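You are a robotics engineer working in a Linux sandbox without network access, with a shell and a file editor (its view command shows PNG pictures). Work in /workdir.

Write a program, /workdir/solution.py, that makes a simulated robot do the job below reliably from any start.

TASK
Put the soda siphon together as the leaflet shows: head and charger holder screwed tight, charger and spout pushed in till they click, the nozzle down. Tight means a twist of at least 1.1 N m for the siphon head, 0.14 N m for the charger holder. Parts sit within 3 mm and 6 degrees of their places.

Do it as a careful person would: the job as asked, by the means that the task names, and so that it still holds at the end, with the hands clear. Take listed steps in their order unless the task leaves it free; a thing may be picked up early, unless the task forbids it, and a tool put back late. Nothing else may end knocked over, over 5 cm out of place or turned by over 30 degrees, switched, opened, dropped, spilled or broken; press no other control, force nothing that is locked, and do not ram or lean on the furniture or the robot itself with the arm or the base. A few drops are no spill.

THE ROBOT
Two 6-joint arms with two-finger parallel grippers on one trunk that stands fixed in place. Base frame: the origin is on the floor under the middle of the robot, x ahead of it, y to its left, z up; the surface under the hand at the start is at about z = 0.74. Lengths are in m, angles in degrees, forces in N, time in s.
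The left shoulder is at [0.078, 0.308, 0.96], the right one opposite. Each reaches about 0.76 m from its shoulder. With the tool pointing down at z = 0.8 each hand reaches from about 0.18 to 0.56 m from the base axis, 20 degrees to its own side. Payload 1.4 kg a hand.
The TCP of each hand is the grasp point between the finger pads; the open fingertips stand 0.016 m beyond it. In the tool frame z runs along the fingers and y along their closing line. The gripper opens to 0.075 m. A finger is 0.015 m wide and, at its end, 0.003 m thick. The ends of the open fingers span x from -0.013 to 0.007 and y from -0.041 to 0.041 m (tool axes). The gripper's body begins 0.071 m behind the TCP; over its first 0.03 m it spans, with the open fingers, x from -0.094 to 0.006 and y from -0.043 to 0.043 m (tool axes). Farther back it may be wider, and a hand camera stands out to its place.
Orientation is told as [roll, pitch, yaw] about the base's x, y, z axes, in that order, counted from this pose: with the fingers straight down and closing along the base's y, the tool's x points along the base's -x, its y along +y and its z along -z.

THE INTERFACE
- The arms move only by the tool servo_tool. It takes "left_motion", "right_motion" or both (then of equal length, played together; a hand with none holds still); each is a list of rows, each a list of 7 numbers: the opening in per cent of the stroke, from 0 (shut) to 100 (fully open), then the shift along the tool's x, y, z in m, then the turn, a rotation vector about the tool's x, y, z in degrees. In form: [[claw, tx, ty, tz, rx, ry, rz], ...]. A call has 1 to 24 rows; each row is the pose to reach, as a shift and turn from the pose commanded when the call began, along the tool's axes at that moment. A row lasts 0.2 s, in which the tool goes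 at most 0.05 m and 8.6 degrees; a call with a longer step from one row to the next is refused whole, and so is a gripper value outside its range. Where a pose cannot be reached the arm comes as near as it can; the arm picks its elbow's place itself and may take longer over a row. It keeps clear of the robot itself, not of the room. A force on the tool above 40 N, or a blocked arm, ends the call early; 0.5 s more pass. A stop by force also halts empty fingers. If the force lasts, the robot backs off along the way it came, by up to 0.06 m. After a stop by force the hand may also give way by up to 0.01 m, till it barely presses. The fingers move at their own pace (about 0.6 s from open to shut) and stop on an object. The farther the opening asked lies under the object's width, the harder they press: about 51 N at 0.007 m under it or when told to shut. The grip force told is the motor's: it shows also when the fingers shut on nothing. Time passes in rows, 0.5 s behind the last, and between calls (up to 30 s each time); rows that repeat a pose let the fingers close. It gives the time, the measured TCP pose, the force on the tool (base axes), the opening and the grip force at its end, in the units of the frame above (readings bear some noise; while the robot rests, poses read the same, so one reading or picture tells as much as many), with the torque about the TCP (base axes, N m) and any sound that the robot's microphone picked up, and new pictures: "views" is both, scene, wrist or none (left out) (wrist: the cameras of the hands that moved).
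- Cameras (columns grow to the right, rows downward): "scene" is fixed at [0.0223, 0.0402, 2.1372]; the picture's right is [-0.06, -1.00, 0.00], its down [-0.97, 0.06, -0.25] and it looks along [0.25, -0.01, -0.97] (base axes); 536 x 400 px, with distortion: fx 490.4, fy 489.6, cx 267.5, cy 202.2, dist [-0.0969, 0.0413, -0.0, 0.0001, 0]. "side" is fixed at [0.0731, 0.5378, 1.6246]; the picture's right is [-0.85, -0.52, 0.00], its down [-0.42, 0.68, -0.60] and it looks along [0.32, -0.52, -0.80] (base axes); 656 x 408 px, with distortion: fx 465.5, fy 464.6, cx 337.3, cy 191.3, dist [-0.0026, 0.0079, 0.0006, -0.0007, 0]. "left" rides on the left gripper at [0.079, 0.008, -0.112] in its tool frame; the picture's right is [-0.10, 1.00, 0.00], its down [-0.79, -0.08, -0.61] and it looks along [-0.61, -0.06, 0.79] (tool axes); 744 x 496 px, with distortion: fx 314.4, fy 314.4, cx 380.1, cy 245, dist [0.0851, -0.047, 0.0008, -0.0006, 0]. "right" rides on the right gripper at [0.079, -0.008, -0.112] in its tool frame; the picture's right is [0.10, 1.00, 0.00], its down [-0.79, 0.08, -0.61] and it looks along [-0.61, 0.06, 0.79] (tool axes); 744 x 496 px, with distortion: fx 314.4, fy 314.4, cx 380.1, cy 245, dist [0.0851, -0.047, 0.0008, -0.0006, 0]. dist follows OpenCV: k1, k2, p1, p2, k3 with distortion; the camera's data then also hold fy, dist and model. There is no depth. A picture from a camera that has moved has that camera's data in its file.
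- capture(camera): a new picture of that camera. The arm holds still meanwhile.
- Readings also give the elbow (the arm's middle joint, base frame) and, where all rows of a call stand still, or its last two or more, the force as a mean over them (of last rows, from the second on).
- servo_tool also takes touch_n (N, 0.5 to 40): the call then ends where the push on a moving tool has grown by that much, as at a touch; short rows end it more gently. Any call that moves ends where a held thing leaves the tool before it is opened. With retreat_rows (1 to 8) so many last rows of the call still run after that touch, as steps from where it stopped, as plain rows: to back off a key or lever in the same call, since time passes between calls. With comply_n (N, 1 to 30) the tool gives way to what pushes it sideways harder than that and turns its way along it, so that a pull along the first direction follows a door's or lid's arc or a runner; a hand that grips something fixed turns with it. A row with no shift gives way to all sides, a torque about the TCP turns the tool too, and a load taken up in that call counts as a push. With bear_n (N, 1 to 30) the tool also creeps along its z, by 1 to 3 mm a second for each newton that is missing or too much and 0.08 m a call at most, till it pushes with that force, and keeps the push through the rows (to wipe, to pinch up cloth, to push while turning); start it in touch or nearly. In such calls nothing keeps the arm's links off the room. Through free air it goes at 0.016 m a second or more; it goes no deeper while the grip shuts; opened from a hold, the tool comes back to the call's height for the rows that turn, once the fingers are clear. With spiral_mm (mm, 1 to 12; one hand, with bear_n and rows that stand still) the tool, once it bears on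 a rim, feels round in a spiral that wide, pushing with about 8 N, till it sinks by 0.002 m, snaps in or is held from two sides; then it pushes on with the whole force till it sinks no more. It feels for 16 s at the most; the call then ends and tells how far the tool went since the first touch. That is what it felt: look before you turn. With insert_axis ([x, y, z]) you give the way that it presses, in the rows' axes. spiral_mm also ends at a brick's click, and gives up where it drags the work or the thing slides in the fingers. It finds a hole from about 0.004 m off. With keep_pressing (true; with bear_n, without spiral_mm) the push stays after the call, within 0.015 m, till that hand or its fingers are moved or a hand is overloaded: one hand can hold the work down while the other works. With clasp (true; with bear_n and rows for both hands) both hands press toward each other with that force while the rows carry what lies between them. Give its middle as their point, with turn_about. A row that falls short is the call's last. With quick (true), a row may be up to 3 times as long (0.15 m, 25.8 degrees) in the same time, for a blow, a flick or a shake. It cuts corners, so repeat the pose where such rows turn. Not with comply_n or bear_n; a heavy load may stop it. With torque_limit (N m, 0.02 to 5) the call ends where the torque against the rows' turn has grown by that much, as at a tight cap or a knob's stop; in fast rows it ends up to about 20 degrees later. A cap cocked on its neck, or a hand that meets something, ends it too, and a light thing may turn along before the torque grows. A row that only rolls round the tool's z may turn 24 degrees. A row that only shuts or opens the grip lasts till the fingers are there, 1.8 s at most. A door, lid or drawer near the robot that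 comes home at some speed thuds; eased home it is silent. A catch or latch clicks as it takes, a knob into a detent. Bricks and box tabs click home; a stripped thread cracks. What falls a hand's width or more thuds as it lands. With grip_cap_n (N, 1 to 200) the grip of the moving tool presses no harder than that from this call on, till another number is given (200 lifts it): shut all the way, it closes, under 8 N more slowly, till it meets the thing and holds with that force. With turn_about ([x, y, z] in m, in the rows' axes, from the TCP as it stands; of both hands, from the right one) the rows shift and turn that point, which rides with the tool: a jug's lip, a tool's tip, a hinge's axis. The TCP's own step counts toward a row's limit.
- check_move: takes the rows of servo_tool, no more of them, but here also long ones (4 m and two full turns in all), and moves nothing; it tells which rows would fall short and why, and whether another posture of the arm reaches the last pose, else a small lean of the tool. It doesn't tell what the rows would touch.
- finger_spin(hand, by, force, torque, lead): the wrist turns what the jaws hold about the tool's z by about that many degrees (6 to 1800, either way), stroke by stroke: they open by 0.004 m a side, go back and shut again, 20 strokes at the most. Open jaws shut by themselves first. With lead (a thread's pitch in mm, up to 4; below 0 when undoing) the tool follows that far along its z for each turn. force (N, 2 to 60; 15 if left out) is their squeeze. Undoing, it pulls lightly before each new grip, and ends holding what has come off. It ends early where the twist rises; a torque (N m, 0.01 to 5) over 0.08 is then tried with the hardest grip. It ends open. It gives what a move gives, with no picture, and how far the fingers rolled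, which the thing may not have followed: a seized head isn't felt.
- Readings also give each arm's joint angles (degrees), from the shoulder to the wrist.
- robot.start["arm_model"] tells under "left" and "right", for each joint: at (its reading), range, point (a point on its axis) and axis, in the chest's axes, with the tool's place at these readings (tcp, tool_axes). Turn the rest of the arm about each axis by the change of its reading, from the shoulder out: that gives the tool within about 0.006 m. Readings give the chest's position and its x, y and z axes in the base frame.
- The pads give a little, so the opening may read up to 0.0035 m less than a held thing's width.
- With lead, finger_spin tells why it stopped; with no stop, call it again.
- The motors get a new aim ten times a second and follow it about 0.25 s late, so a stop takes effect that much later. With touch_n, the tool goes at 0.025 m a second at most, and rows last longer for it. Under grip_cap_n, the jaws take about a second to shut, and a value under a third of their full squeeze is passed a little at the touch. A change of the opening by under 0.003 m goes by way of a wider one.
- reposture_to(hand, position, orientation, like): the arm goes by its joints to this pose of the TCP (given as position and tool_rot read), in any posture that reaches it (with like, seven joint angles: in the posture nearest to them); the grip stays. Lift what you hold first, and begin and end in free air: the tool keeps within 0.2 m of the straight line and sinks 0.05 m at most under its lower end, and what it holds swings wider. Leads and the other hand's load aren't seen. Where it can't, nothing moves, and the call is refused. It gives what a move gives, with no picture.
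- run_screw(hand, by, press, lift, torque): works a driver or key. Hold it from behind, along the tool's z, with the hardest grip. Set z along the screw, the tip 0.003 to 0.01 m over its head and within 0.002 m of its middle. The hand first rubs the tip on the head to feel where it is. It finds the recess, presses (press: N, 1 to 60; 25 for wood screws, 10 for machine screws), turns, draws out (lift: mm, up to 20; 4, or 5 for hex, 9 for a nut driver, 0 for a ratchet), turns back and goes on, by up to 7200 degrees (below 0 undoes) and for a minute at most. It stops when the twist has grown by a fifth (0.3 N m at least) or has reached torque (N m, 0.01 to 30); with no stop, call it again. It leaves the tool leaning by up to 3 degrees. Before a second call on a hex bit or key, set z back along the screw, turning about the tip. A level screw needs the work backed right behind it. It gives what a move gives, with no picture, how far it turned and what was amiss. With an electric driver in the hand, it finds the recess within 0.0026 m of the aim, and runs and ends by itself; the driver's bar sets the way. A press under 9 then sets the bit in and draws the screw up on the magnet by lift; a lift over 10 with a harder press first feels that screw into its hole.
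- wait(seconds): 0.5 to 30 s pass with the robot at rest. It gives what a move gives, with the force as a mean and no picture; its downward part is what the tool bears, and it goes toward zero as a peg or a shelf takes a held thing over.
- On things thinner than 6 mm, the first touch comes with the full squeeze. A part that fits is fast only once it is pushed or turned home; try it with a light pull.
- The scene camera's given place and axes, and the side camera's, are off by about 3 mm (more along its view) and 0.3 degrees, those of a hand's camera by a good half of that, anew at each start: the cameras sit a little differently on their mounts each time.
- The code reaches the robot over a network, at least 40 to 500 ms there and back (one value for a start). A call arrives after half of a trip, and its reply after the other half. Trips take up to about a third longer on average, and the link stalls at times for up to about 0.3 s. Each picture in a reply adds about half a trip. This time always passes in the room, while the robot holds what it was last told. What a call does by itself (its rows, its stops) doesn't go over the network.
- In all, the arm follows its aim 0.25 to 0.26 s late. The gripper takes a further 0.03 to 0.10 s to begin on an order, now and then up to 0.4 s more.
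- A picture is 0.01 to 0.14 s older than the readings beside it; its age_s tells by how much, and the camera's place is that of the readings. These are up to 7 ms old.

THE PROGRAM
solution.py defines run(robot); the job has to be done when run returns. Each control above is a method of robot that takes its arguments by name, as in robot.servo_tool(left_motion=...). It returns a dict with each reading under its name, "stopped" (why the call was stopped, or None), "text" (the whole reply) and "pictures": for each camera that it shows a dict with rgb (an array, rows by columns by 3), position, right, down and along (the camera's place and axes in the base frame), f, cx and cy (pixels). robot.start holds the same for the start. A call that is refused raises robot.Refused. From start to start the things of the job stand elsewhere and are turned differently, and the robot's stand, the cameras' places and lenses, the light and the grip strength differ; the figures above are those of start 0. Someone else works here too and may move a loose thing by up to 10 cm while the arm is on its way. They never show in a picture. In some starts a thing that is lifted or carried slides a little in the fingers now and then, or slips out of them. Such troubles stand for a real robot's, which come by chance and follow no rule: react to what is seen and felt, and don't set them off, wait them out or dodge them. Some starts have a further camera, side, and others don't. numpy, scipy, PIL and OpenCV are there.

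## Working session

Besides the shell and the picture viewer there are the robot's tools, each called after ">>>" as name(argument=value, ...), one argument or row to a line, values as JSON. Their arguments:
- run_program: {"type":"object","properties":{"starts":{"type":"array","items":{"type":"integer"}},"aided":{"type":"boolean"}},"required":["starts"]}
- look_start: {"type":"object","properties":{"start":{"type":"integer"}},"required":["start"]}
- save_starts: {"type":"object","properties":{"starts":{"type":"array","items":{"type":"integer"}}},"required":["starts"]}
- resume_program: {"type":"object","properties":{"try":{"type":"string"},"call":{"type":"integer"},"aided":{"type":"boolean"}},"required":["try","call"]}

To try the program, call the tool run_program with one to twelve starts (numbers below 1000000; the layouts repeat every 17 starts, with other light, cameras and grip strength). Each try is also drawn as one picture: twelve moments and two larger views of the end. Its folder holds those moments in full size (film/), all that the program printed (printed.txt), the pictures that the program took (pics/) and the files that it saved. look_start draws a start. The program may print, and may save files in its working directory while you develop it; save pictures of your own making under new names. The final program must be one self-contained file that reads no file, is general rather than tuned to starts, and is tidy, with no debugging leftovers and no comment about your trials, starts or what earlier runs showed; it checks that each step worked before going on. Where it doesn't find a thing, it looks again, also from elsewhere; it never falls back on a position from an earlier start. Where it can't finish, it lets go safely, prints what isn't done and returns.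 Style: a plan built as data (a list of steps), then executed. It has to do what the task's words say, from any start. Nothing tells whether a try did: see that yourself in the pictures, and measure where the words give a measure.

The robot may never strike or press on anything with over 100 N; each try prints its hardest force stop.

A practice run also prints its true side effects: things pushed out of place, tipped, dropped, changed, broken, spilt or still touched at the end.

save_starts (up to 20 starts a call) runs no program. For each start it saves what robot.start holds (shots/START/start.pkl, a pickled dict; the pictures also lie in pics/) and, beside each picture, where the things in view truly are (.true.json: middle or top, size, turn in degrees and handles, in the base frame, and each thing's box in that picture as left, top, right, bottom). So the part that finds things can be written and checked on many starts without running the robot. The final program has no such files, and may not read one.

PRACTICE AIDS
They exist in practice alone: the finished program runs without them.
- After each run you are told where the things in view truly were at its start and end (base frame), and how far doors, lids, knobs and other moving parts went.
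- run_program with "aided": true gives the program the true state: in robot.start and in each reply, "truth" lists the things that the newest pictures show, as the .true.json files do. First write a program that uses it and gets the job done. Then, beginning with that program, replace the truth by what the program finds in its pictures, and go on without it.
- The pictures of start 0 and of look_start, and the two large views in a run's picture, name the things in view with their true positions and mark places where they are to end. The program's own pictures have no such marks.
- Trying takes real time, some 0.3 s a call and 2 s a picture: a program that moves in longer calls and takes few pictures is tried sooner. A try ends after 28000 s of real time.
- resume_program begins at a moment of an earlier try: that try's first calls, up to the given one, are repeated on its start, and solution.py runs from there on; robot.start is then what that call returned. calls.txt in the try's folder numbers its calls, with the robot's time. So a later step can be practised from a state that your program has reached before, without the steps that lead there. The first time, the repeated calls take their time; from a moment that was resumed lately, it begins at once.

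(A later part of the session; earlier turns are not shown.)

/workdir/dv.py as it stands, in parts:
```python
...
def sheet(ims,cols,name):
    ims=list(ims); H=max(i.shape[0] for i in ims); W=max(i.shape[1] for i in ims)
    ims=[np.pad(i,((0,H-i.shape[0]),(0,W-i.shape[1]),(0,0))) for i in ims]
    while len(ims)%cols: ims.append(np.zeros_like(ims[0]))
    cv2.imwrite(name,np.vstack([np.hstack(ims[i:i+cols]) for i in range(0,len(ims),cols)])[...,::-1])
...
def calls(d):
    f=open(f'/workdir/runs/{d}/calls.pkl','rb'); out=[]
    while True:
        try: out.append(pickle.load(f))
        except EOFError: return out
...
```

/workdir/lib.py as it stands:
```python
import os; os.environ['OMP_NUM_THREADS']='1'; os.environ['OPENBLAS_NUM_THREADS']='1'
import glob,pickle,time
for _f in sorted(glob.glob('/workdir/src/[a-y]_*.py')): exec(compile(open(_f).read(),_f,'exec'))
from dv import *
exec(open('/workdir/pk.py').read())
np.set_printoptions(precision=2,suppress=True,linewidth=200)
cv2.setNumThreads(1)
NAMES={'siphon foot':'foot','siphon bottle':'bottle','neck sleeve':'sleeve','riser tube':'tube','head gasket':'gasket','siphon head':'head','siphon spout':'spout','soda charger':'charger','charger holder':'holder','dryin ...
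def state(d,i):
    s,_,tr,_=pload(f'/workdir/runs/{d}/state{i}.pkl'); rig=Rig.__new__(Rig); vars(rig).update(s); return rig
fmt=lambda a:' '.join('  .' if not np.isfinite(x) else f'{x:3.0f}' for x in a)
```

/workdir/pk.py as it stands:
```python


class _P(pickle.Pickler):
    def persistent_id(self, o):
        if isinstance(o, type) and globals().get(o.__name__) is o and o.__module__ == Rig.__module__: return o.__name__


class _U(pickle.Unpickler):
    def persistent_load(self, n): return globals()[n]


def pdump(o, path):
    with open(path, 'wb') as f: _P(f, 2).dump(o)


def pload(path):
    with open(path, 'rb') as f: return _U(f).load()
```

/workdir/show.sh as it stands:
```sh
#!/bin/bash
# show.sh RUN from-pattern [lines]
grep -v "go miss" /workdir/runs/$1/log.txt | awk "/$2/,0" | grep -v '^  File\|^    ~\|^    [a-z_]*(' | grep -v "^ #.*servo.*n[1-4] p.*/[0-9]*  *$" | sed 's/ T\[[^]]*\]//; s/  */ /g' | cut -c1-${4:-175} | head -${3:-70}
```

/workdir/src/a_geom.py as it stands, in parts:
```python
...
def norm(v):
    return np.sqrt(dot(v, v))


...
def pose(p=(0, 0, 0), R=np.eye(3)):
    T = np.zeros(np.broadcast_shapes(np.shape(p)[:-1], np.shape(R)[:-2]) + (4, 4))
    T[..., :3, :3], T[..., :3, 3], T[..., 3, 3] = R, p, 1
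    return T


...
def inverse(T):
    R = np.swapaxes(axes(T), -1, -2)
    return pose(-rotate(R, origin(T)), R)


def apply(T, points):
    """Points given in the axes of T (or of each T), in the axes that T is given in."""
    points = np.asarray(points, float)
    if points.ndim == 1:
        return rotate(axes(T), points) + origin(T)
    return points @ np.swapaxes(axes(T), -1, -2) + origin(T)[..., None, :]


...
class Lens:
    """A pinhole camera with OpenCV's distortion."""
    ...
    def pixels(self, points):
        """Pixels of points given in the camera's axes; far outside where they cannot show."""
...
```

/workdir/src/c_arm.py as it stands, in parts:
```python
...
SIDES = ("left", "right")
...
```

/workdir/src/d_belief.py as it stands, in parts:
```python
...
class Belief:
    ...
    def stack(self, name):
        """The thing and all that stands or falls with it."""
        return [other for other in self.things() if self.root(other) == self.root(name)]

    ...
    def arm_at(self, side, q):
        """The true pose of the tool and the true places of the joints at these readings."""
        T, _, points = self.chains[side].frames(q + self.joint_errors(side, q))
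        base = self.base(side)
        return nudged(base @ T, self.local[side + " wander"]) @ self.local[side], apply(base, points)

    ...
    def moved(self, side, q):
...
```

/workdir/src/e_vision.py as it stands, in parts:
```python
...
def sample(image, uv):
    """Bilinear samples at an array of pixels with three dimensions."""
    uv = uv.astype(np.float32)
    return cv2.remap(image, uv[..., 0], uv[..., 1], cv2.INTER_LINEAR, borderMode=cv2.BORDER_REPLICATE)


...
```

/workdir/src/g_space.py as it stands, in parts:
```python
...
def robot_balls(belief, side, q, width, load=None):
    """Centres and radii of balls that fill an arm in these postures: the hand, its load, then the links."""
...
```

```bash
cd /workdir; ./show.sh 024_start1 "step 4" 120 190
```

```text
== step 4 fit ['tube'] after call 121 real 224s cpu 26
 TAKE tube right cost 1.3 grip (0, 0, 152.5) tilt 30 up -0.5
 #122 221s servo l n3 p[ 174.9 55.8 1050.4] F[ 9.5 0.6 -4.1] w74.7/0 the left forearm leant on something, up to 13 N
 #123 222s servo l n4 p[ 197.2 96. 1139.4] F[-1.6 1.9 -2.5] w74.7/0 the left forearm leant on something, up to 13 N
 #124 228s servo l n24 p[ 259.5 242.7 1101.6] F[-0.8 0.2 -4. ] w74.7/0 
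 #126 233s servo l n11 p[250.5 349.5 998.4] F[ 0.9 -0.8 1.9] w74.7/0 
 #127 236s servo r n10 p[ 383.8 -159.5 956.4] F[5.8 3.3 1.4] w50.0/0 
 #128 LOOK r tube=True righ+0.66/1 bott+0.51/1 foot+0.69/0 bloc+0.62/1 tube+0.72/1 slee+0.75/1 hold+0.57/1 char+0.54/0 head+0.42/1
 #129 239s servo r n6 p[ 385.2 -153.7 911. ] F[ 0.3 -1. 2.4] w50.0/0 
 #130 LOOK r tube=True righ+0.63/1 bott+0.42/1 foot+0.68/1 bloc+0.64/1 tube+0.72/1 slee+0.73/1 hold+0.61/1 char+0.51/0 head+0.41/1
 trim True in 0 miss [-0.2 -0.2 0.7] 0.1deg
 #133 246s servo r n8 p[ 385.8 -151.1 945.4] F[-0.1 0.2 -3.1] w26.8/50 
 #134 LOOK r tube=True righ+0.63/1 bott+0.47/1 gask+0.72/1 foot+0.66/1 bloc+0.61/1 tube+0.66/2 slee+0.76/0 char+0.54/0 head+0.42/1
 tube in hand [ 74.4 -0.4 145.8] ax [-28.2 0.2 -49.9] to seat [ -94.2 -217.9 25.7] 21.1deg sd [17.5 7.6 1.8] ERR [-1.1 -0.9 -1.7] tilt 21/22
 #135 250s servo r n10 p[ 244.9 -8.4 1175.5] F[ 1.2 -0.1 -3.1] w26.8/50 
 #136 251s servo r n5 p[ 267.2 24.9 1101.5] F[-3.5 -4.8 -6.8] w26.8/50 
 #137 LOOK r tube=True righ+0.28/1 gask+0.61/2 tube+0.54/1
 tube in hand [ 73.8 -0.5 147.1] ax [-28.2 0.2 -49.9] to seat [ 2.1 3.2 170.8] 0.3deg sd [3.6 2.7 1.1] ERR [ 3.6 1.1 -2.7] tilt 1/1
 #138 256s servo l n16 p[ 261.3 115.4 1057.7] F[4.3 2.2 2.4] w74.7/0 
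 #139 LOOK l =None left+0.55/1 bott+0.58/1 foot+0.67/0 bloc+0.73/1 tube+0.73/2 slee+0.68/0 hold+0.80/0 char+0.63/0 head+0.50/1 spou+0.52/0
 tube in hand [ 76.5 -0.9 144.7] ax [-28.9 0.4 -49.5] to seat [ -3. 1.3 172.1] 0.6deg sd [0.7 0.9 0.7] ERR [ 2.1 -2.6 -1.4] tilt 1/1
 #140 259s servo r n6 p[ 267.2 24. 1083.4] F[2.9 6.3 4.8] w26.8/50 
 trim True in 1 miss [ 0.2 -1.2 0.6] 0.3deg
 #142 LOOK r tube=True righ+0.28/1 gask+0.60/1 tube+0.46/1
 tube in hand [ 76.3 -0.9 145. ] ax [-29. 0.4 -49.4] to seat [ -0.6 -0.7 154.6] 0.2deg sd [0.8 0.9 0.7] ERR [ 2.2 -2.1 -0.9] tilt 1/1
 #143 LOOK l =None left+0.53/1 bott+0.66/0 foot+0.70/1 bloc+0.76/1 tube+0.63/1 slee+0.65/0 hold+0.84/0 char+0.63/0 head+0.49/0 spou+0.54/0
 tube in hand [ 76.5 -0.9 144.8] ax [-29. 0.4 -49.4] to seat [ -1.1 -0.6 154.5] 0.2deg sd [0.5 0.8 0.7] ERR [ 1.8 -2.2 -1. ] tilt 1/1
 #144 265s servo r n7 p[ 268. 24.7 1071.5] F[2.4 6.2 4.4] w26.8/50 
 #145 LOOK r =None righ+0.31/1 gask+0.59/1 tube+0.46/1
 tube in hand [ 75.5 -0.8 145.6] ax [-28.7 0.3 -49.6] to seat [ 0. 0. 141.] 0.1deg sd [2.4 1. 0.7] ERR [ 2.2 -1.8 -0.5] tilt 0/0
 #146 LOOK l =None left+0.55/1 bott+0.66/0 foot+0.67/0 bloc+0.75/0 tube+0.60/1 slee+0.63/0 char+0.61/0 head+0.50/0 spou+0.53/0
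 tube in hand [ 76.6 -0.9 145.1] ax [-29.1 0.4 -49.4] to seat [ -1.3 -0. 140.7] 0.3deg sd [0.6 0.8 0.7] ERR [ 1.6 -2.2 -0.8] tilt 0/0
 #147 272s servo r n24 p[275.3 37.9 954.9] F[-0.6 0.7 8.2] w26.8/50 
 #148 LOOK r =None righ+0.37/0 bott?0.12/0 gask?0.28/0 tube+0.37/0 slee!0.04/0
 tube in hand [ 77.6 -0.5 144.5] ax [-29.5 0.3 -49.1] to seat [24.6 7.4 25.2] 3.9deg sd [2.5 2.7 0.9] ERR [ 9. 16.3 -0.4] tilt 4/5
 #149 LOOK l =None left+0.61/1 bott?0.07/0 foot+0.54/3 slee?0.01/0 char?0.03/0
 tube in hand [ 77.7 -0.5 144.4] ax [-29.5 0.3 -49.1] to seat [25.1 8. 25.3] 3.9deg sd [2.5 2.7 0.9] ERR [ 8. 17.1 0.7] tilt 4/5
 #150 280s servo r n24 p[ 268.8 27.1 1070.4] F[-3.9 -6.2 -4.4] w26.8/50 
 #151 282s servo r n7 p[ 266.9 23.9 1089.2] F[-3.8 -5.1 -5.9] w26.8/50 
!! TROUBLE after call 151: the tube does not go in < fit insert enter
 foot on None [274.1 29.5 740. ] tilt 0.2 yaw 60 true [0.266, 0.037, 0.751] z[0.74, 0.762] tilt 0 yaw -17.0
 bottle on foot [0.3 0.9 5.4] tilt 0.1 yaw 59 true [0.266, 0.036, 0.827] z[0.745, 0.91] tilt 0 yaw 18.0
 sleeve on bottle [ 0.1 0.8 115.2] tilt 0.4 yaw 43 true [0.266, 0.038, 0.888] z[0.86, 0.916] tilt 0 yaw 48.0
 tube on right [ 77.7 -0.5 144.4] tilt 149.0 yaw 44 true [0.264, 0.037, 1.012] z[0.926, 1.098] tilt 1 yaw 54.0
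 #153 LOOK r tube=True righ+0.24/1 gask+0.64/2 tube+0.49/1
 tube in hand [ 74.1 -0.5 147.1] ax [-28.3 0.3 -49.8] to seat [ 4.9 0.4 167.3] 1.6deg sd [3.7 2.8 1. ] ERR [ 3. 2.4 -2.2] tilt 2/1
 #155 LOOK l =None left+0.54/1 bott+0.64/0 foot+0.69/2 bloc+0.74/1 tube+0.64/2 slee+0.67/2 hold+0.80/0 char+0.61/0 head+0.48/0 spou+0.46/0
 tube in hand [ 76.9 -0.9 144.8] ax [-29.2 0.4 -49.3] to seat [ -0.2 -1. 168.7] 0.6deg sd [0.7 1. 0.7] ERR [ 1.3 -0.8 -0.9] tilt 1/1
 trim True in 0 miss [-0.5 -0.1 -0.3] 0.3deg
 #157 LOOK r tube=True righ+0.28/1 gask+0.63/1 tube+0.48/1
 tube in hand [ 76.7 -0.9 145.1] ax [-29.2 0.3 -49.3] to seat [ -0.5 0.2 153.5] 0.1deg sd [0.8 0.9 0.7] ERR [ 2. -0.8 -1. ] tilt 0/0
 #158 LOOK l =None left+0.55/1 bott+0.65/1 foot+0.61/1 bloc+0.75/0 tube+0.61/1 slee+0.66/2 hold+0.75/0 char+0.59/0 head+0.49/0 spou+0.50/0
 tube in hand [ 76.9 -1. 144.9] ax [-29.3 0.4 -49.3] to seat [ -1. 0.4 153.3] 0.2deg sd [0.5 0.8 0.6] ERR [ 1.5 -0.9 -1.2] tilt 0/0
 #159 292s servo r n7 p[ 268.8 26.2 1072. ] F[2.7 6.1 4.6] w26.8/50 
 #160 LOOK r =None righ+0.31/1 gask+0.59/0 tube+0.48/1
 tube in hand [ 76. -0.8 145.7] ax [-29. 0.3 -49.4] to seat [ 1.6 0.9 141.4] 0.3deg sd [2.4 1. 0.7] ERR [ 1.7 -1.1 -1.1] tilt 0/0
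 #161 LOOK l =None left+0.55/1 bott+0.64/1 foot+0.67/1 bloc+0.74/0 tube+0.61/1 slee+0.61/2 char+0.61/0 head+0.49/0 spou+0.48/0
 tube in hand [ 77. -0.9 145. ] ax [-29.3 0.4 -49.2] to seat [ 0.2 0.6 141.3] 0.2deg sd [0.7 0.9 0.7] ERR [ 1.3 -1.7 -1.2] tilt 0/0
 #162 300s servo r n24 p[275.7 38.1 955.7] F[-0. 0.1 8.4] w26.8/50 
 #163 LOOK r =None righ+0.36/1 bott?0.13/0 gask?0.31/1 tube+0.34/0 slee!0.04/0
 tube in hand [ 77.7 -1.7 144.6] ax [-29.6 0.7 -49.1] to seat [24.4 7.6 25.9] 3.9deg sd [2.5 2.8 0.9] ERR [ 9.7 16.3 0.2] tilt 4/5
 #164 LOOK l =None left+0.60/1 bott?0.08/0 foot+0.57/3 slee?0.01/0 char?0.03/0
 tube in hand [ 77.8 -1.7 144.6] ax [-29.6 0.7 -49.1] to seat [25. 8. 25.9] 3.9deg sd [2.5 2.9 0.9] ERR [ 9.8 17. 0.3] tilt 4/5
 #165 308s servo r n24 p[ 268.1 27. 1070.7] F[-4.7 -5.5 -6.2] w26.8/50 
 #166 310s servo r n7 p[ 267.3 25.8 1090.4] F[-3.9 -5.8 -6.3] w26.8/50 
!! TROUBLE after call 166: the tube does not go in < fit insert enter
 foot on None [273.9 29.7 740.1] tilt 0.2 yaw 60 true [0.266, 0.037, 0.751] z[0.74, 0.762] tilt 0 yaw -17.0
 bottle on foot [0.2 0.8 5.5] tilt 0.1 yaw 57 true [0.266, 0.037, 0.827] z[0.745, 0.91] tilt 0 yaw 19.0
 sleeve on bottle [ 0.4 0.7 115.1] tilt 0.4 yaw 43 true [0.266, 0.038, 0.888] z[0.86, 0.916] tilt 0 yaw 49.0
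 tube on right [ 77.8 -1.7 144.6] tilt 148.9 yaw 44 true [0.263, 0.04, 1.013] z[0.927, 1.099] tilt 1 yaw 54.0
 #168 LOOK r tube=True righ+0.24/1 gask+0.58/0 tube+0.53/1
 tube in hand [ 72.1 -0.3 148.7] ax [-27.8 0.2 -50.1] to seat [ 6.7 4. 166.5] 2.1deg sd [4. 2.9 1. ] ERR [ 4.5 2.2 -2. ] tilt 2/1
 #170 LOOK l =None left+0.55/1 bott+0.61/1 foot+0.67/1 bloc+0.71/1 tube+0.60/2 slee+0.70/1 hold+0.80/1 char+0.61/1 head+0.48/1 spou+0.50/0
 tube in hand [ 77. -0.7 145.2] ax [-29.4 0.3 -49.2] to seat [ -0.7 2.5 167.5] 0.6deg sd [0.8 1. 0.7] ERR [ 2.1 -1.9 -1. ] tilt 1/1
 #171 317s servo r n5 p[ 268.9 26.6 1083.8] F[3.5 6. 4.9] w26.8/50 
 trim True in 2 miss [ 1. 0.2 -1. ] 0.6deg
 #174 LOOK r tube=True righ+0.28/1 gask+0.62/2 tube+0.49/0
 tube in hand [ 76.9 -0.7 145.4] ax [-29.4 0.3 -49.2] to seat [ 1.1 -0.8 153. ] 0.2deg sd [0.8 1. 0.7] ERR [ 0.9 -1.1 -1.5] tilt 0/0
 #175 LOOK l =None left+0.55/1 bott+0.67/1 foot+0.61/1 bloc+0.75/0 tube+0.60/1 slee+0.67/0 hold+0.73/0 char+0.62/0 head+0.49/0 spou+0.51/0
 tube in hand [ 77. -0.7 145.3] ax [-29.5 0.3 -49.1] to seat [ 1.1 -1.2 153. ] 0.2deg sd [0.5 0.8 0.6] ERR [ 1.2 -1.3 -1.5] tilt 0/0
 #176 324s servo r n8 p[ 269.4 24.9 1073.7] F[3.3 6.3 4.6] w26.8/50 
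 #177 LOOK r =None righ+0.30/1 gask+0.58/1 tube+0.48/1
 tube in hand [ 75.7 -0.7 146.3] ax [-29. 0.3 -49.4] to seat [ 1. -1.2 142.6] 0.4deg sd [2.4 1. 0.7] ERR [ 2.7 -0.7 -1. ] tilt 0/0
 #178 LOOK l =None left+0.55/1 bott+0.67/0 foot+0.67/1 bloc+0.74/0 tube+0.56/1 slee+0.63/1 char+0.63/0 head+0.48/0 spou+0.51/0
 tube in hand [ 77.2 -0.9 145.3] ax [-29.5 0.4 -49.1] to seat [ -0.9 -1.5 142.5] 0.4deg sd [0.7 0.9 0.7] ERR [ 2. -1.6 -1.1] tilt 0/0
 #179 331s servo r n24 p[269.3 25.3 940.4] F[-0. 0.3 2.6] w26.8/50 
 #180 LOOK r =None righ+0.50/1 bott+0.39/4 gask+0.57/1 tube?0.22/0 slee?0.15/1 char+0.68/1
 tube in hand [ 77.6 -0.9 144.9] ax [-29.6 0.4 -49.1] to seat [ 1.7 2.3 11.1] 0.2deg sd [4.7 2.1 0.7] ERR [ 1.7 2. -0.4] tilt 1/1
 #181 LOOK l =None left+0.56/1 bott+0.61/1 foot+0.63/1 char+0.31/0
 tube in hand [ 77.5 -0.9 144.9] ax [-29.6 0.4 -49.1] to seat [ 1.8 2.2 11.1] 0.2deg sd [4.7 2.1 0.7] ERR [ 1.9 2.1 -0.4] tilt 1/1
 #183 337s servo r n6 p[257.3 10.8 975.4] F[ 1.3 -0.8 -3.5] w41.7/0 
 #184 LOOK r tube=True righ+0.55/0 bott+0.49/1 gask+0.65/1 tube+0.50/2 slee?0.27/1 char+0.72/0
 #185 LOOK l tube=True left+0.56/1 bott+0.61/1 foot+0.62/1 bloc+0.59/1 tube+0.47/1 slee?0.16/0 char+0.60/1 head+0.47/1
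 foot on None [274.2 29.8 740. ] tilt 0.1 yaw 58 true [0.266, 0.037, 0.751] z[0.74, 0.762] tilt 0 yaw -17.0
 bottle on foot [0.1 0.7 5.5] tilt 0.1 yaw 57 true [0.266, 0.037, 0.827] z[0.745, 0.91] tilt 0 yaw 19.0
 sleeve on bottle [ 0.5 0.7 115.1] tilt 0.3 yaw 40 true [0.266, 0.038, 0.888] z[0.86, 0.916] tilt 0 yaw 49.0
 tube on sleeve [ 1.3 -0.8 -93.7] tilt 0.4 yaw 45 true [0.266, 0.038, 0.851] z[0.766, 0.937] tilt 0 yaw 54.0
== step 5 fit ['gasket'] after call 185 real 352s cpu 36
 TAKE gasket left cost 0.7 grip (0, 0, 3.6) tilt 10 up -0.2
 #186 343s servo r n18 p[ 250.4 -348.7 1002.5] F[3.9 0.5 2.5] w41.7/0 
 #187 347s servo l n13 p[377.4 306.6 814.9] F[-4.4 -1. 0.7] w51.8/0 
 #188 LOOK l gasket=True left+0.58/0 gask+0.63/1
 #189 350s servo l n6 p[375.1 313.1 769.1] F[ 0.5 -0.9 2.2] w51.8/0 
 #190 LOOK l gasket=True left+0.45/1 gask+0.53/1
 trim True in 0 miss [-0.4 -0.4 0.8] 0.4deg
 #193 356s servo l n6 p[373.4 315.5 801. ] F[-0.7 -0.7 -3.4] w30.7/50 
 #194 LOOK l gasket=True left+0.52/1 gask+0.54/1
 gasket in hand [ 2.4 -0.1 18.2] ax [ -8.4 0.2 -56.7] to seat [ 270.6 132.6 -140. ] 1.4deg sd [10.3 20.7 3.5] ERR [ 5.5 -0.5 -2.5] tilt 2/1
 #195 361s servo l n16 p[ 268.8 37.4 1044.2] F[-0.1 0.4 -2.6] w30.7/50 
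 #196 362s servo l n5 p[272.6 34.1 977.1] F[ 0.5 -1.1 1.8] w30.7/50 
 #197 LOOK l gasket=True left+0.61/1 bott+0.62/1 gask+0.51/0 foot+0.78/1 bloc+0.77/1 slee+0.49/1 hold+0.78/0 head+0.56/0
 gasket in hand [ 2.3 -0.1 18.4] ax [ -8. 0.2 -56.7] to seat [-0.5 3. 36.9] 0.2deg sd [0.7 0.8 1. ] ERR [-0.4 -0.5 -1.4] tilt 0/3
!! TROUBLE after call 198: the right arm finds no free way < fit insert line_up watch travel
 foot on None [274.6 30.4 739.9] tilt 0.1 yaw 58 true [0.266, 0.037, 0.751] z[0.74, 0.762] tilt 0 yaw -17.0
 bottle on foot [0.1 0.7 5.5] tilt 0.1 yaw 57 true [0.266, 0.037, 0.827] z[0.745, 0.91] tilt 0 yaw 19.0
 sleeve on bottle [ 0.5 0.6 115.1] tilt 0.3 yaw 40 true [0.266, 0.038, 0.888] z[0.86, 0.916] tilt 0 yaw 49.0
 tube on sleeve [ 1.3 -0.8 -93.7] tilt 0.4 yaw 45 true [0.266, 0.038, 0.851] z[0.766, 0.937] tilt 0 yaw 54.0
 gasket on left [ 2.3 -0.1 18.4] tilt 171.9 yaw -45 true [0.266, 0.037, 0.953] z[0.949, 0.958] tilt 2 yaw 5.0
 #199 368s servo l n5 p[274.1 32.5 973.2] F[-0.4 1.6 -3.3] w30.7/50 
 #200 LOOK l gasket=True left+0.58/1 bott+0.62/1 gask+0.47/0 foot+0.73/1 bloc+0.73/2 slee+0.49/1 hold+0.85/1 char+0.61/1 spou+0.49/1
```

```bash
cd /workdir; sed -n '/#11[0-9] /,/#127/p' runs/024_start1/log.txt | grep -v "go miss" | sed 's/ T\[[^]]*\]//; s/  */ /g' | cut -c1-220 | head -40; cat runs/024_start1/printed.txt | tail -20; python3 - <<'E'
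from dv import *
ims=[cv2.resize(cv2.imread(f'/workdir/runs/024_start1/v{n}.jpg'),None,fx=.5,fy=.5)[...,::-1] for n in (146,149,148,181)]
sheet(ims,2,'v/a.png')
E
```

```text
 #110 LOOK r sleeve=True righ+0.60/1 bott+0.51/1 gask+0.69/0 foot+0.73/0 slee+0.45/0 char+0.49/0 head+0.36/0
 sleeve in hand [10.5 -0.5 62.8] ax [-10.2 0.5 -56.4] to seat [-0.1 0.1 56.1] 0.4deg sd [0.4 0.3 0.5] ERR [ 0.7 -0.5 -0.4] tilt 0/1
 #111 LOOK l =None left+0.35/1 bott+0.59/0 gask+0.73/1 foot+0.65/1 bloc+0.77/1 tube+0.65/0 slee+0.65/1 hold+0.75/0 spou+0.53/1
 sleeve in hand [10.5 -0.5 62.7] ax [-10.2 0.4 -56.4] to seat [-0.1 0.2 56.2] 0.4deg sd [0.3 0.3 0.5] ERR [ 0.6 -0.5 -0.3] tilt 1/1
 #112 206s servo r n6 p[272.8 29.7 965.7] F[-0.1 1. 2.6] w33.0/50 
 #113 LOOK r =None righ+0.61/1 bott+0.49/1 foot+0.74/1 slee+0.44/0 char+0.50/0 head+0.37/0
 sleeve in hand [10.8 -0.7 62.8] ax [-10.5 0.7 -56.3] to seat [ 0.9 -0.2 41.8] 0.5deg sd [0.8 0.5 0.6] ERR [ 1.5 -0.6 -0.7] tilt 0/1
 #114 LOOK l =None left+0.36/1 bott+0.57/1 gask+0.77/0 foot+0.71/0 bloc+0.78/0 tube+0.64/0 slee+0.56/1 hold+0.74/0 spou+0.56/0
 sleeve in hand [10.7 -0.7 62.6] ax [-10.2 0.6 -56.4] to seat [ 0.8 -0.3 42.1] 0.4deg sd [0.5 0.5 0.5] ERR [ 1.5 -0.8 -0.4] tilt 0/1
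 #115 210s servo r n8 p[272.2 29.7 929.8] F[0. 0.7 2.1] w33.0/50 
 #116 LOOK r =None righ+0.65/1 bott+0.49/1 foot+0.73/1 slee+0.39/0 char+0.49/0 head+0.39/1
 sleeve in hand [11. -0.6 62.7] ax [-10.6 0.6 -56.3] to seat [0.1 0.6 5.9] 0.2deg sd [0.9 0.7 0.6] ERR [-0.5 -0.8 0.4] tilt 0/1
 #117 LOOK l =None left+0.32/1 bott+0.55/1 gask+0.75/0 foot+0.67/0 bloc+0.76/1 tube+0.38/0 hold+0.43/1 spou+0.57/0
 sleeve in hand [11. -0.6 62.7] ax [-10.6 0.6 -56.3] to seat [0.1 0.5 5.9] 0.2deg sd [0.9 0.7 0.6] ERR [-0.4 -0.8 -0.6] tilt 0/1
 #118 214s servo r n2 p[271.6 30.3 929.3] F[-1.4 -1.4 1.7] w47.0/0 
 #119 216s servo r n6 p[268.1 24.2 968.4] F[-0.3 0.2 -3. ] w47.0/0 
 #120 LOOK r sleeve=True righ+0.68/1 bott+0.43/1 foot+0.71/1 slee+0.58/1 char+0.52/1 head+0.38/1
 #121 LOOK l sleeve=True left+0.37/1 bott+0.60/0 gask+0.75/0 foot+0.71/0 bloc+0.76/0 tube+0.65/0 slee+0.39/0 hold+0.73/0 spou+0.54/0
 foot on None [273.8 29.7 740. ] tilt 0.1 yaw 60 true [0.266, 0.037, 0.751] z[0.74, 0.762] tilt 0 yaw -17.0
 bottle on foot [0.3 0.8 5.4] tilt 0.1 yaw 58 true [0.265, 0.037, 0.827] z[0.745, 0.91] tilt 0 yaw 17.0
 sleeve on bottle [ -0. 0.3 115.2] tilt 0.1 yaw 44 true [0.265, 0.037, 0.888] z[0.86, 0.916] tilt 0 yaw 61.0
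== step 4 fit ['tube'] after call 121 real 224s cpu 26
 TAKE tube right cost 1.3 grip (0, 0, 152.5) tilt 30 up -0.5
 #122 221s servo l n3 p[ 174.9 55.8 1050.4] F[ 9.5 0.6 -4.1] w74.7/0 the left forearm leant on something, up to 13 N
 #123 222s servo l n4 p[ 197.2 96. 1139.4] F[-1.6 1.9 -2.5] w74.7/0 the left forearm leant on something, up to 13 N
 #124 228s servo l n24 p[ 259.5 242.7 1101.6] F[-0.8 0.2 -4. ] w74.7/0 
 #125 230s servo l n2 p[ 260.7 250.7 1104. ] F[-0.9 -2.7 -4. ] w74.7/0 
 #126 233s servo l n11 p[250.5 349.5 998.4] F[ 0.9 -0.8 1.9] w74.7/0 
 #127 236s servo r n10 p[ 383.8 -159.5 956.4] F[5.8 3.3 1.4] w50.0/0 
#151 the tube does not go in
#166 the tube does not go in
#198 the right arm finds no free way
#205 the right arm finds no free way
#211 the right arm finds no free way
#217 the right arm finds no free way
#223 the right arm finds no free way
#229 the right arm finds no free way
FAILED 5 fit ['gasket']
```

View /workdir/v/a.png

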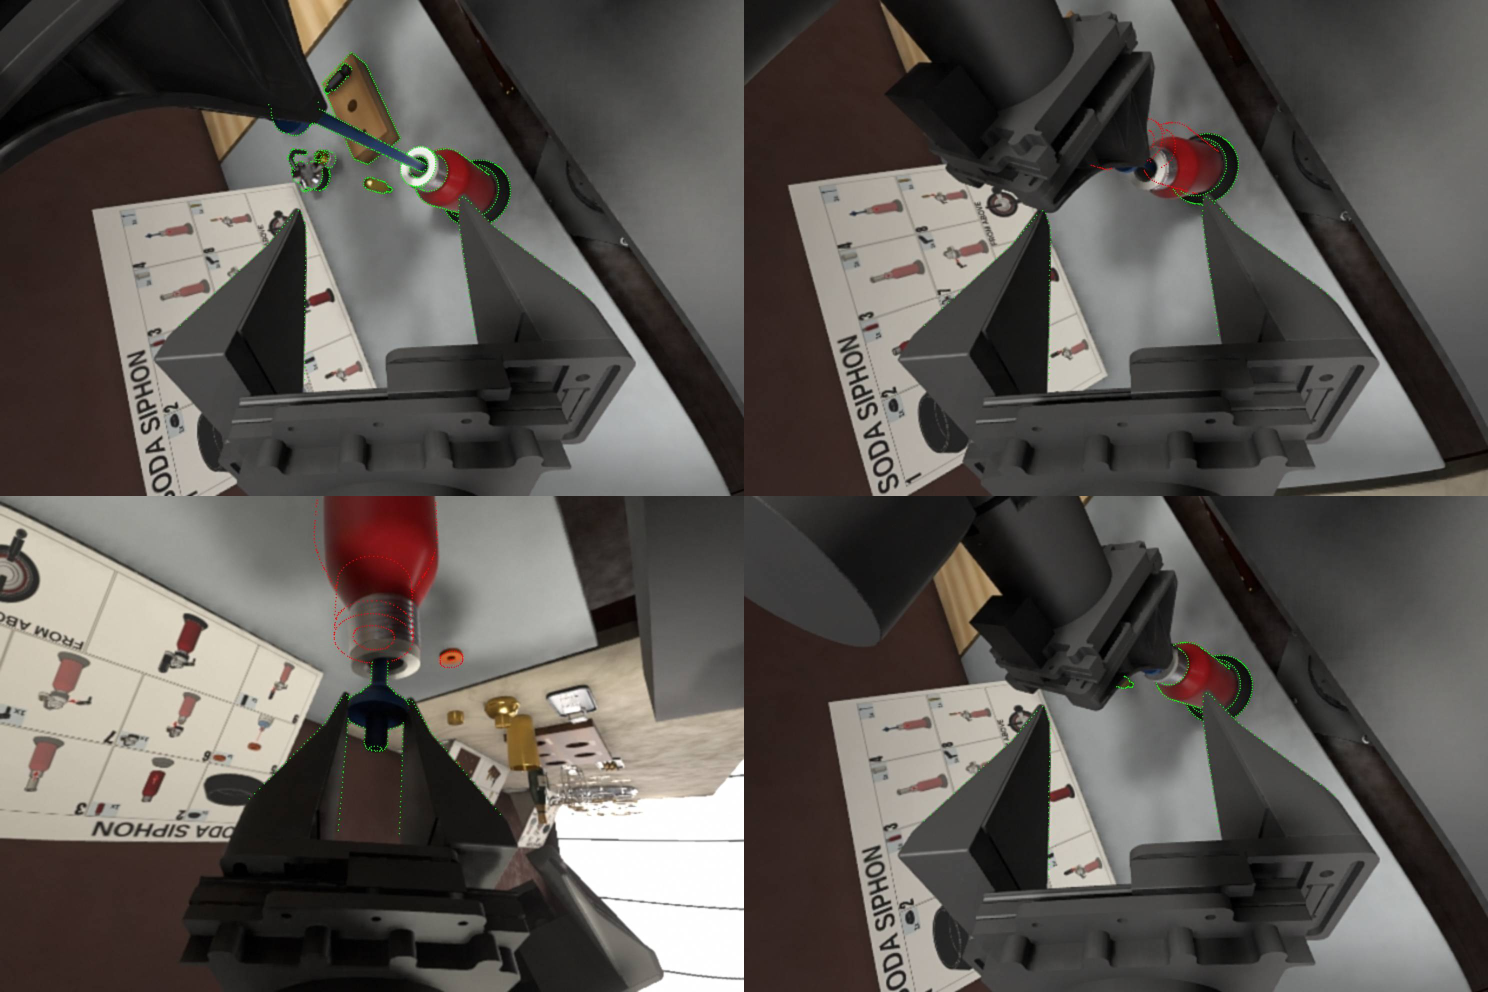

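```bash
cd /workdir; cat > t21.py <<'E'
from lib import *
import sys
d,tag=sys.argv[1:3]; ns=list(map(int,sys.argv[3:]))
rig=state(d,tag); b=rig.belief
for n,name,kw,rep,qs in calls(d):
    if n in ns:
        for s in SIDES: b.moved(s,qs[s]); rig.widths[s]=rep[s+'_width']
        cl,rl=robot_balls(b,'left',b.q['left'],rig.widths['left']); cr,rr=robot_balls(b,'right',b.q['right'],rig.widths['right'])
        D=cdist(cl,cr)-rl[:,None]-rr; i,j=np.unravel_index(D.argmin(),D.shape)
        print(n,'gap',round(D.min()*1000,1),i,j,len(rl),cl[i]*1000,cr[j]*1000,np.degrees(qs['left']),np.degrees(qs['right']),rep['left_force'],rep['right_force'])
        if 'leant' in rep['text']: print([l for l in rep['text'].split('\n') if 'leant' in l])
E
python3 t21.py 024_start1 4 119 122 123 124 138 144 147 150 159 162 179; ls runs/024_start1/film; grep -c . runs/024_start1/calls.txt; grep -h "leant\|struck\|hit" runs/024*/log.txt | cut -c1-250
```

```text
119 gap 22.9 1 23 84 [ 222.27   14.13 1030.94] [ 238.53   46.79 1029.92] [ 89.8   -9.05 123.61  54.46 140.03 -71.36] [56.44 24.97 75.48 68.48 87.69 14.91] [-1.2, -0.2, 1.5] [-0.6, 0.4, -2.9]
122 gap 34.0 1 58 84 [ 198.11   23.25 1061.58] [ 250.98   40.5  1059.66] [ 95.72  -8.15 114.79  70.6  140.87 -59.8 ] [56.43 24.91 75.43 68.49 87.71 14.89] [9.5, 0.6, -4.1] [0.7, 1.2, -3.1]
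['the left forearm leant on something, up to 13 N']
123 gap 34.7 1 72 84 [ 219.24   68.54 1161.38] [ 288.52   47.27 1177.62] [ 89.59 -30.53 113.37  65.02 138.06 -71.14] [56.43 24.91 75.37 68.55 87.71 14.89] [-1.6, 1.9, -2.5] [-0.2, 0.5, -2.6]
['the left forearm leant on something, up to 13 N']
124 gap 76.7 44 71 84 [ 269.54  178.7  1199.71] [ 305.88   72.16 1146.08] [ 24.34 -31.36 105.26  71.97 107.01   7.06] [56.39 24.88 75.24 68.57 87.66 14.95] [-0.8, 0.2, -4.0] [0.4, 0.8, -2.3]
138 gap 51.3 25 0 84 [ 289.28   87.27 1069.73] [ 264.72   43.38 1090.84] [  9.36 -14.28 119.44  63.19  45.43  69.56] [58.63 14.33 61.35 74.81 93.26 15.79] [4.6, 1.7, 2.7] [-3.6, -4.7, -5.1]
144 gap 44.3 25 4 84 [ 288.61   87.06 1069.42] [ 265.85   44.94 1077.98] [  9.41 -14.38 119.62  63.12  45.36  69.64] [58.64 10.71 73.54 65.71 93.22 15.11] [3.9, 1.2, 1.5] [1.7, 6.5, 5.0]
147 gap 8.1 25 20 84 [ 291.89   94.14 1051.07] [ 282.41   77.69 1056.49] [  9.4  -14.39 120.56  63.11  50.22  70.4 ] [ 59.12   7.72 105.41  32.17  93.37  15.52] [2.4, 1.7, -3.4] [-0.4, 0.7, 8.4]
150 gap 42.1 25 2 84 [ 287.55   87.41 1064.53] [ 266.77   46.62 1067.89] [  9.43 -14.39 120.55  62.91  45.38  70.41] [58.64  9.74 75.46 63.32 93.55 14.96] [2.5, 1.0, -1.0] [-3.9, -6.2, -4.4]
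159 gap 43.4 25 2 84 [ 291.86   85.79 1068.6 ] [ 266.29   46.11 1068.97] [  9.65 -14.01 120.13  61.47  44.69  70.03] [58.48 10.86 73.43 65.36 93.   14.92] [-3.4, 0.3, -2.4] [2.3, 6.5, 3.6]
162 gap 9.1 25 20 84 [ 296.99   91.9  1050.92] [ 283.26   77.58 1056.89] [  9.74 -13.08 120.    62.03  49.66  69.94] [ 58.94   7.77 105.27  32.24  92.76  15.62] [-0.2, 0.7, -4.1] [-0.4, -0.3, 7.7]
179 gap 21.0 25 20 84 [ 290.97   89.76 1063.39] [ 279.23   71.39 1039.2 ] [  8.65 -13.85 120.53  62.51  45.02  69.13] [ 58.84   8.49 106.58  34.27  92.41  14.42] [2.4, 0.0, 0.6] [0.7, 0.8, 2.0]
00_0s.png
01_21s.png
02_58s.png
03_76s.png
04_106s.png
05_128s.png
06_163s.png
07_196s.png
08_246s.png
09_289s.png
10_363s.png
11_415s.png
229
 #99 188s servo l n4 p[ 174.9   62.5 1065.2] F[11.6  0.8  4.2] T[-0.15, -0.03, -0.05] w74.7/0   the left forearm leant on something, up to 27 N
 #100 190s servo l n5 p[ 197.5   47.5 1021.1] F[-1.5 -0.3  2.1] T[0.04, -0.07, 0.02] w74.7/0   the left forearm leant on something, up to 15 N
 #122 221s servo l n3 p[ 174.9   55.8 1050.4] F[ 9.5  0.6 -4.1] T[-0.11, 0.12, -0.05] w74.7/0   the left forearm leant on something, up to 13 N
 #123 222s servo l n4 p[ 197.2   96.  1139.4] F[-1.6  1.9 -2.5] T[0.06, 0.15, -0.04] w74.7/0   the left forearm leant on something, up to 13 N
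 #202 379s servo r n23 p[ 189.8  -25.3 1135. ] F[ 4.1 -4.8 -4.2] T[0.1, 0.12, -0.01] w74.8/0   right hand out of reach, approached as far as the arm can: row 23 (row 23: the arm would meet the robot's body; short by 0.017 m and 4.0 degrees) the right
 #203 380s servo r n7 p[ 189.9  -25.5 1135.7] F[ 3.9 -4.8 -3.6] T[0.09, 0.16, -0.02] w74.8/0   right hand out of reach, approached as far as the arm can: row 1 (row 1: the arm would meet the robot's body; short by 0.037 m and 6.0 degrees) the right f
```

```bash
cd /workdir; python3 - <<'E'
from dv import *
ims=[cv2.imread(f'/workdir/runs/024_start1/film/{n}.png')[...,::-1] for n in ('07_196s','08_246s','09_289s','11_415s')]
print(ims[0].shape)
sheet(ims,2,'v/a.png')
E
sed -n '/#9[5-9] /,/#101/p' runs/024_start1/log.txt | grep -v "go miss" | sed 's/ T\[[^]]*\]//; s/  */ /g' | cut -c1-220 | head; grep "#202\|#203" runs/024_start1/log.txt | cut -c100-
```

```text
(400, 640, 3)
 #95 LOOK r sleeve=True righ+0.61/1 bott+0.55/1 foot+0.76/1 slee+0.47/0 char+0.49/1 head+0.40/1
 sleeve in hand [10.5 -0.5 63. ] ax [-10.4 0.5 -56.4] to seat [-4.2 -2.1 67.8] 1.2deg sd [0.8 0.6 1. ] ERR [ 0.9 0.3 -1.8] tilt 1/1
 #96 179s servo l n7 p[ 256.7 250.3 1105.3] F[-0.5 1.9 -3. ] w74.7/0 
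 #97 185s servo l n24 p[ 220. 123.7 1126.4] F[ 0.7 -0.3 2.1] w74.7/0 
 #98 187s servo l n4 p[ 195.5 94.9 1135.7] F[ 0.8 -0.7 3.1] w74.7/0 
 #99 188s servo l n4 p[ 174.9 62.5 1065.2] F[11.6 0.8 4.2] w74.7/0 the left forearm leant on something, up to 27 N
 #100 190s servo l n5 p[ 197.5 47.5 1021.1] F[-1.5 -0.3 2.1] w74.7/0 the left forearm leant on something, up to 15 N
 #101 LOOK l =None left+0.36/1 bott+0.61/1 gask+0.77/1 foot+0.72/1 bloc+0.76/2 tube+0.65/1 slee+0.58/1 hold+0.69/1 head+0.40/0 spou+0.52/0
t hand out of reach, approached as far as the arm can: row 23 (row 23: the arm would meet the robot's body; short by 0.017 m and 4.0 degrees) the right forearm leant on something, up to 5 N
t hand out of reach, approached as far as the arm can: row 1 (row 1: the arm would meet the robot's body; short by 0.037 m and 6.0 degrees) the right forearm leant on something, up to 5 N
```

View /workdir/v/a.png

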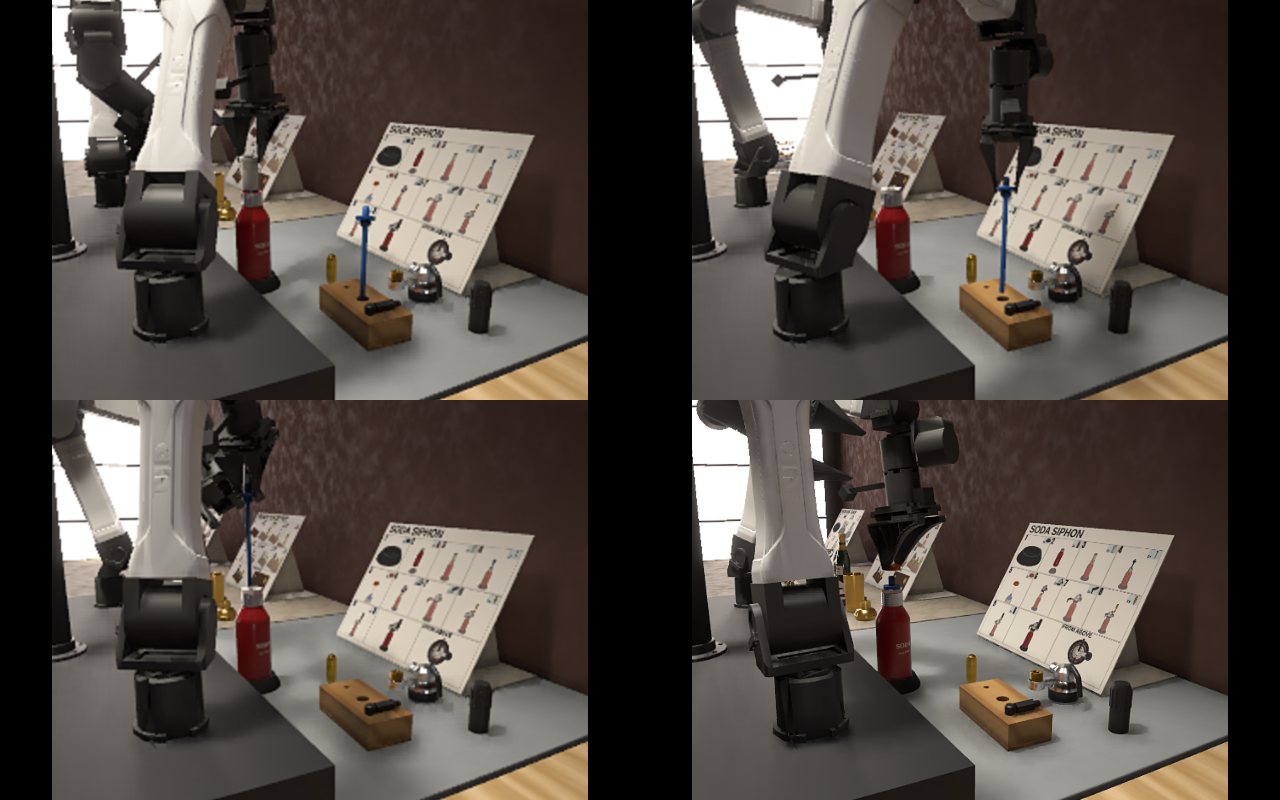

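```bash
cd /workdir; cat > t22.py <<'E'
from lib import *
import sys
ims=[]
for d,n in [('024_start1',146),('024_start1',101),('024_start1',111)]:
    b,w,grey,side,pic,jpg=pload(f'runs/{d}/v{n:03d}.pkl'); pic['rgb']=cv2.imdecode(jpg,1)
    lens=Lens(pic); cam=b.pose(side+' camera')
    g=np.stack(np.meshgrid(np.arange(.25,-.15,-.001),np.arange(.2,-.2,-.001),[.857],indexing='ij'),-1)[:,:,0]
    im=sample(pic['rgb'],lens.pixels(apply(inverse(cam),g)))
    im=(255*(im/255.)**.6).astype(np.uint8)
    for i in range(0,400,50):
        for j in range(0,400,50): cv2.circle(im,(j,i),1,(255,0,0),-1)
    ims.append(im)
sheet(ims,3,'v/a.png')
rig=state('024_start1',4); b=rig.belief
for n,name,kw,rep,qs in calls('024_start1'):
    for s in SIDES:
        if (n,s) in ((99,'left'),(122,'left'),(202,'right')):
            c,r=robot_balls(b,s,qs[s],.075); dd=norm(c[:,:2])-r; i=dd.argmin(); print(n,i,len(r),c[i]*1000,r[i],dd[i]*1000, rep[s+'_force'])
print(b.arm_at('right',b.q['right'])[1]*1000)
E
python3 t22.py
```

```text
99 71 84 [  21.31   19.47 1155.53] 0.038 -9.134468025258855 [11.6, 0.8, 4.2]
122 71 84 [  20.15    9.94 1139.76] 0.038 -15.529738067424006 [9.5, 0.6, -4.1]
202 73 84 [  32.19   -3.26 1269.48] 0.042 -9.650040263327927 [4.1, -4.8, -4.2]
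[[  66.17 -301.32  915.87]
 [  76.12 -284.54  956.99]
 [ 133.49 -188.27 1196.06]
 [ 271.46   22.56 1209.16]
 [ 301.12   65.33 1143.35]
 [ 284.13   37.58 1101.64]]
```

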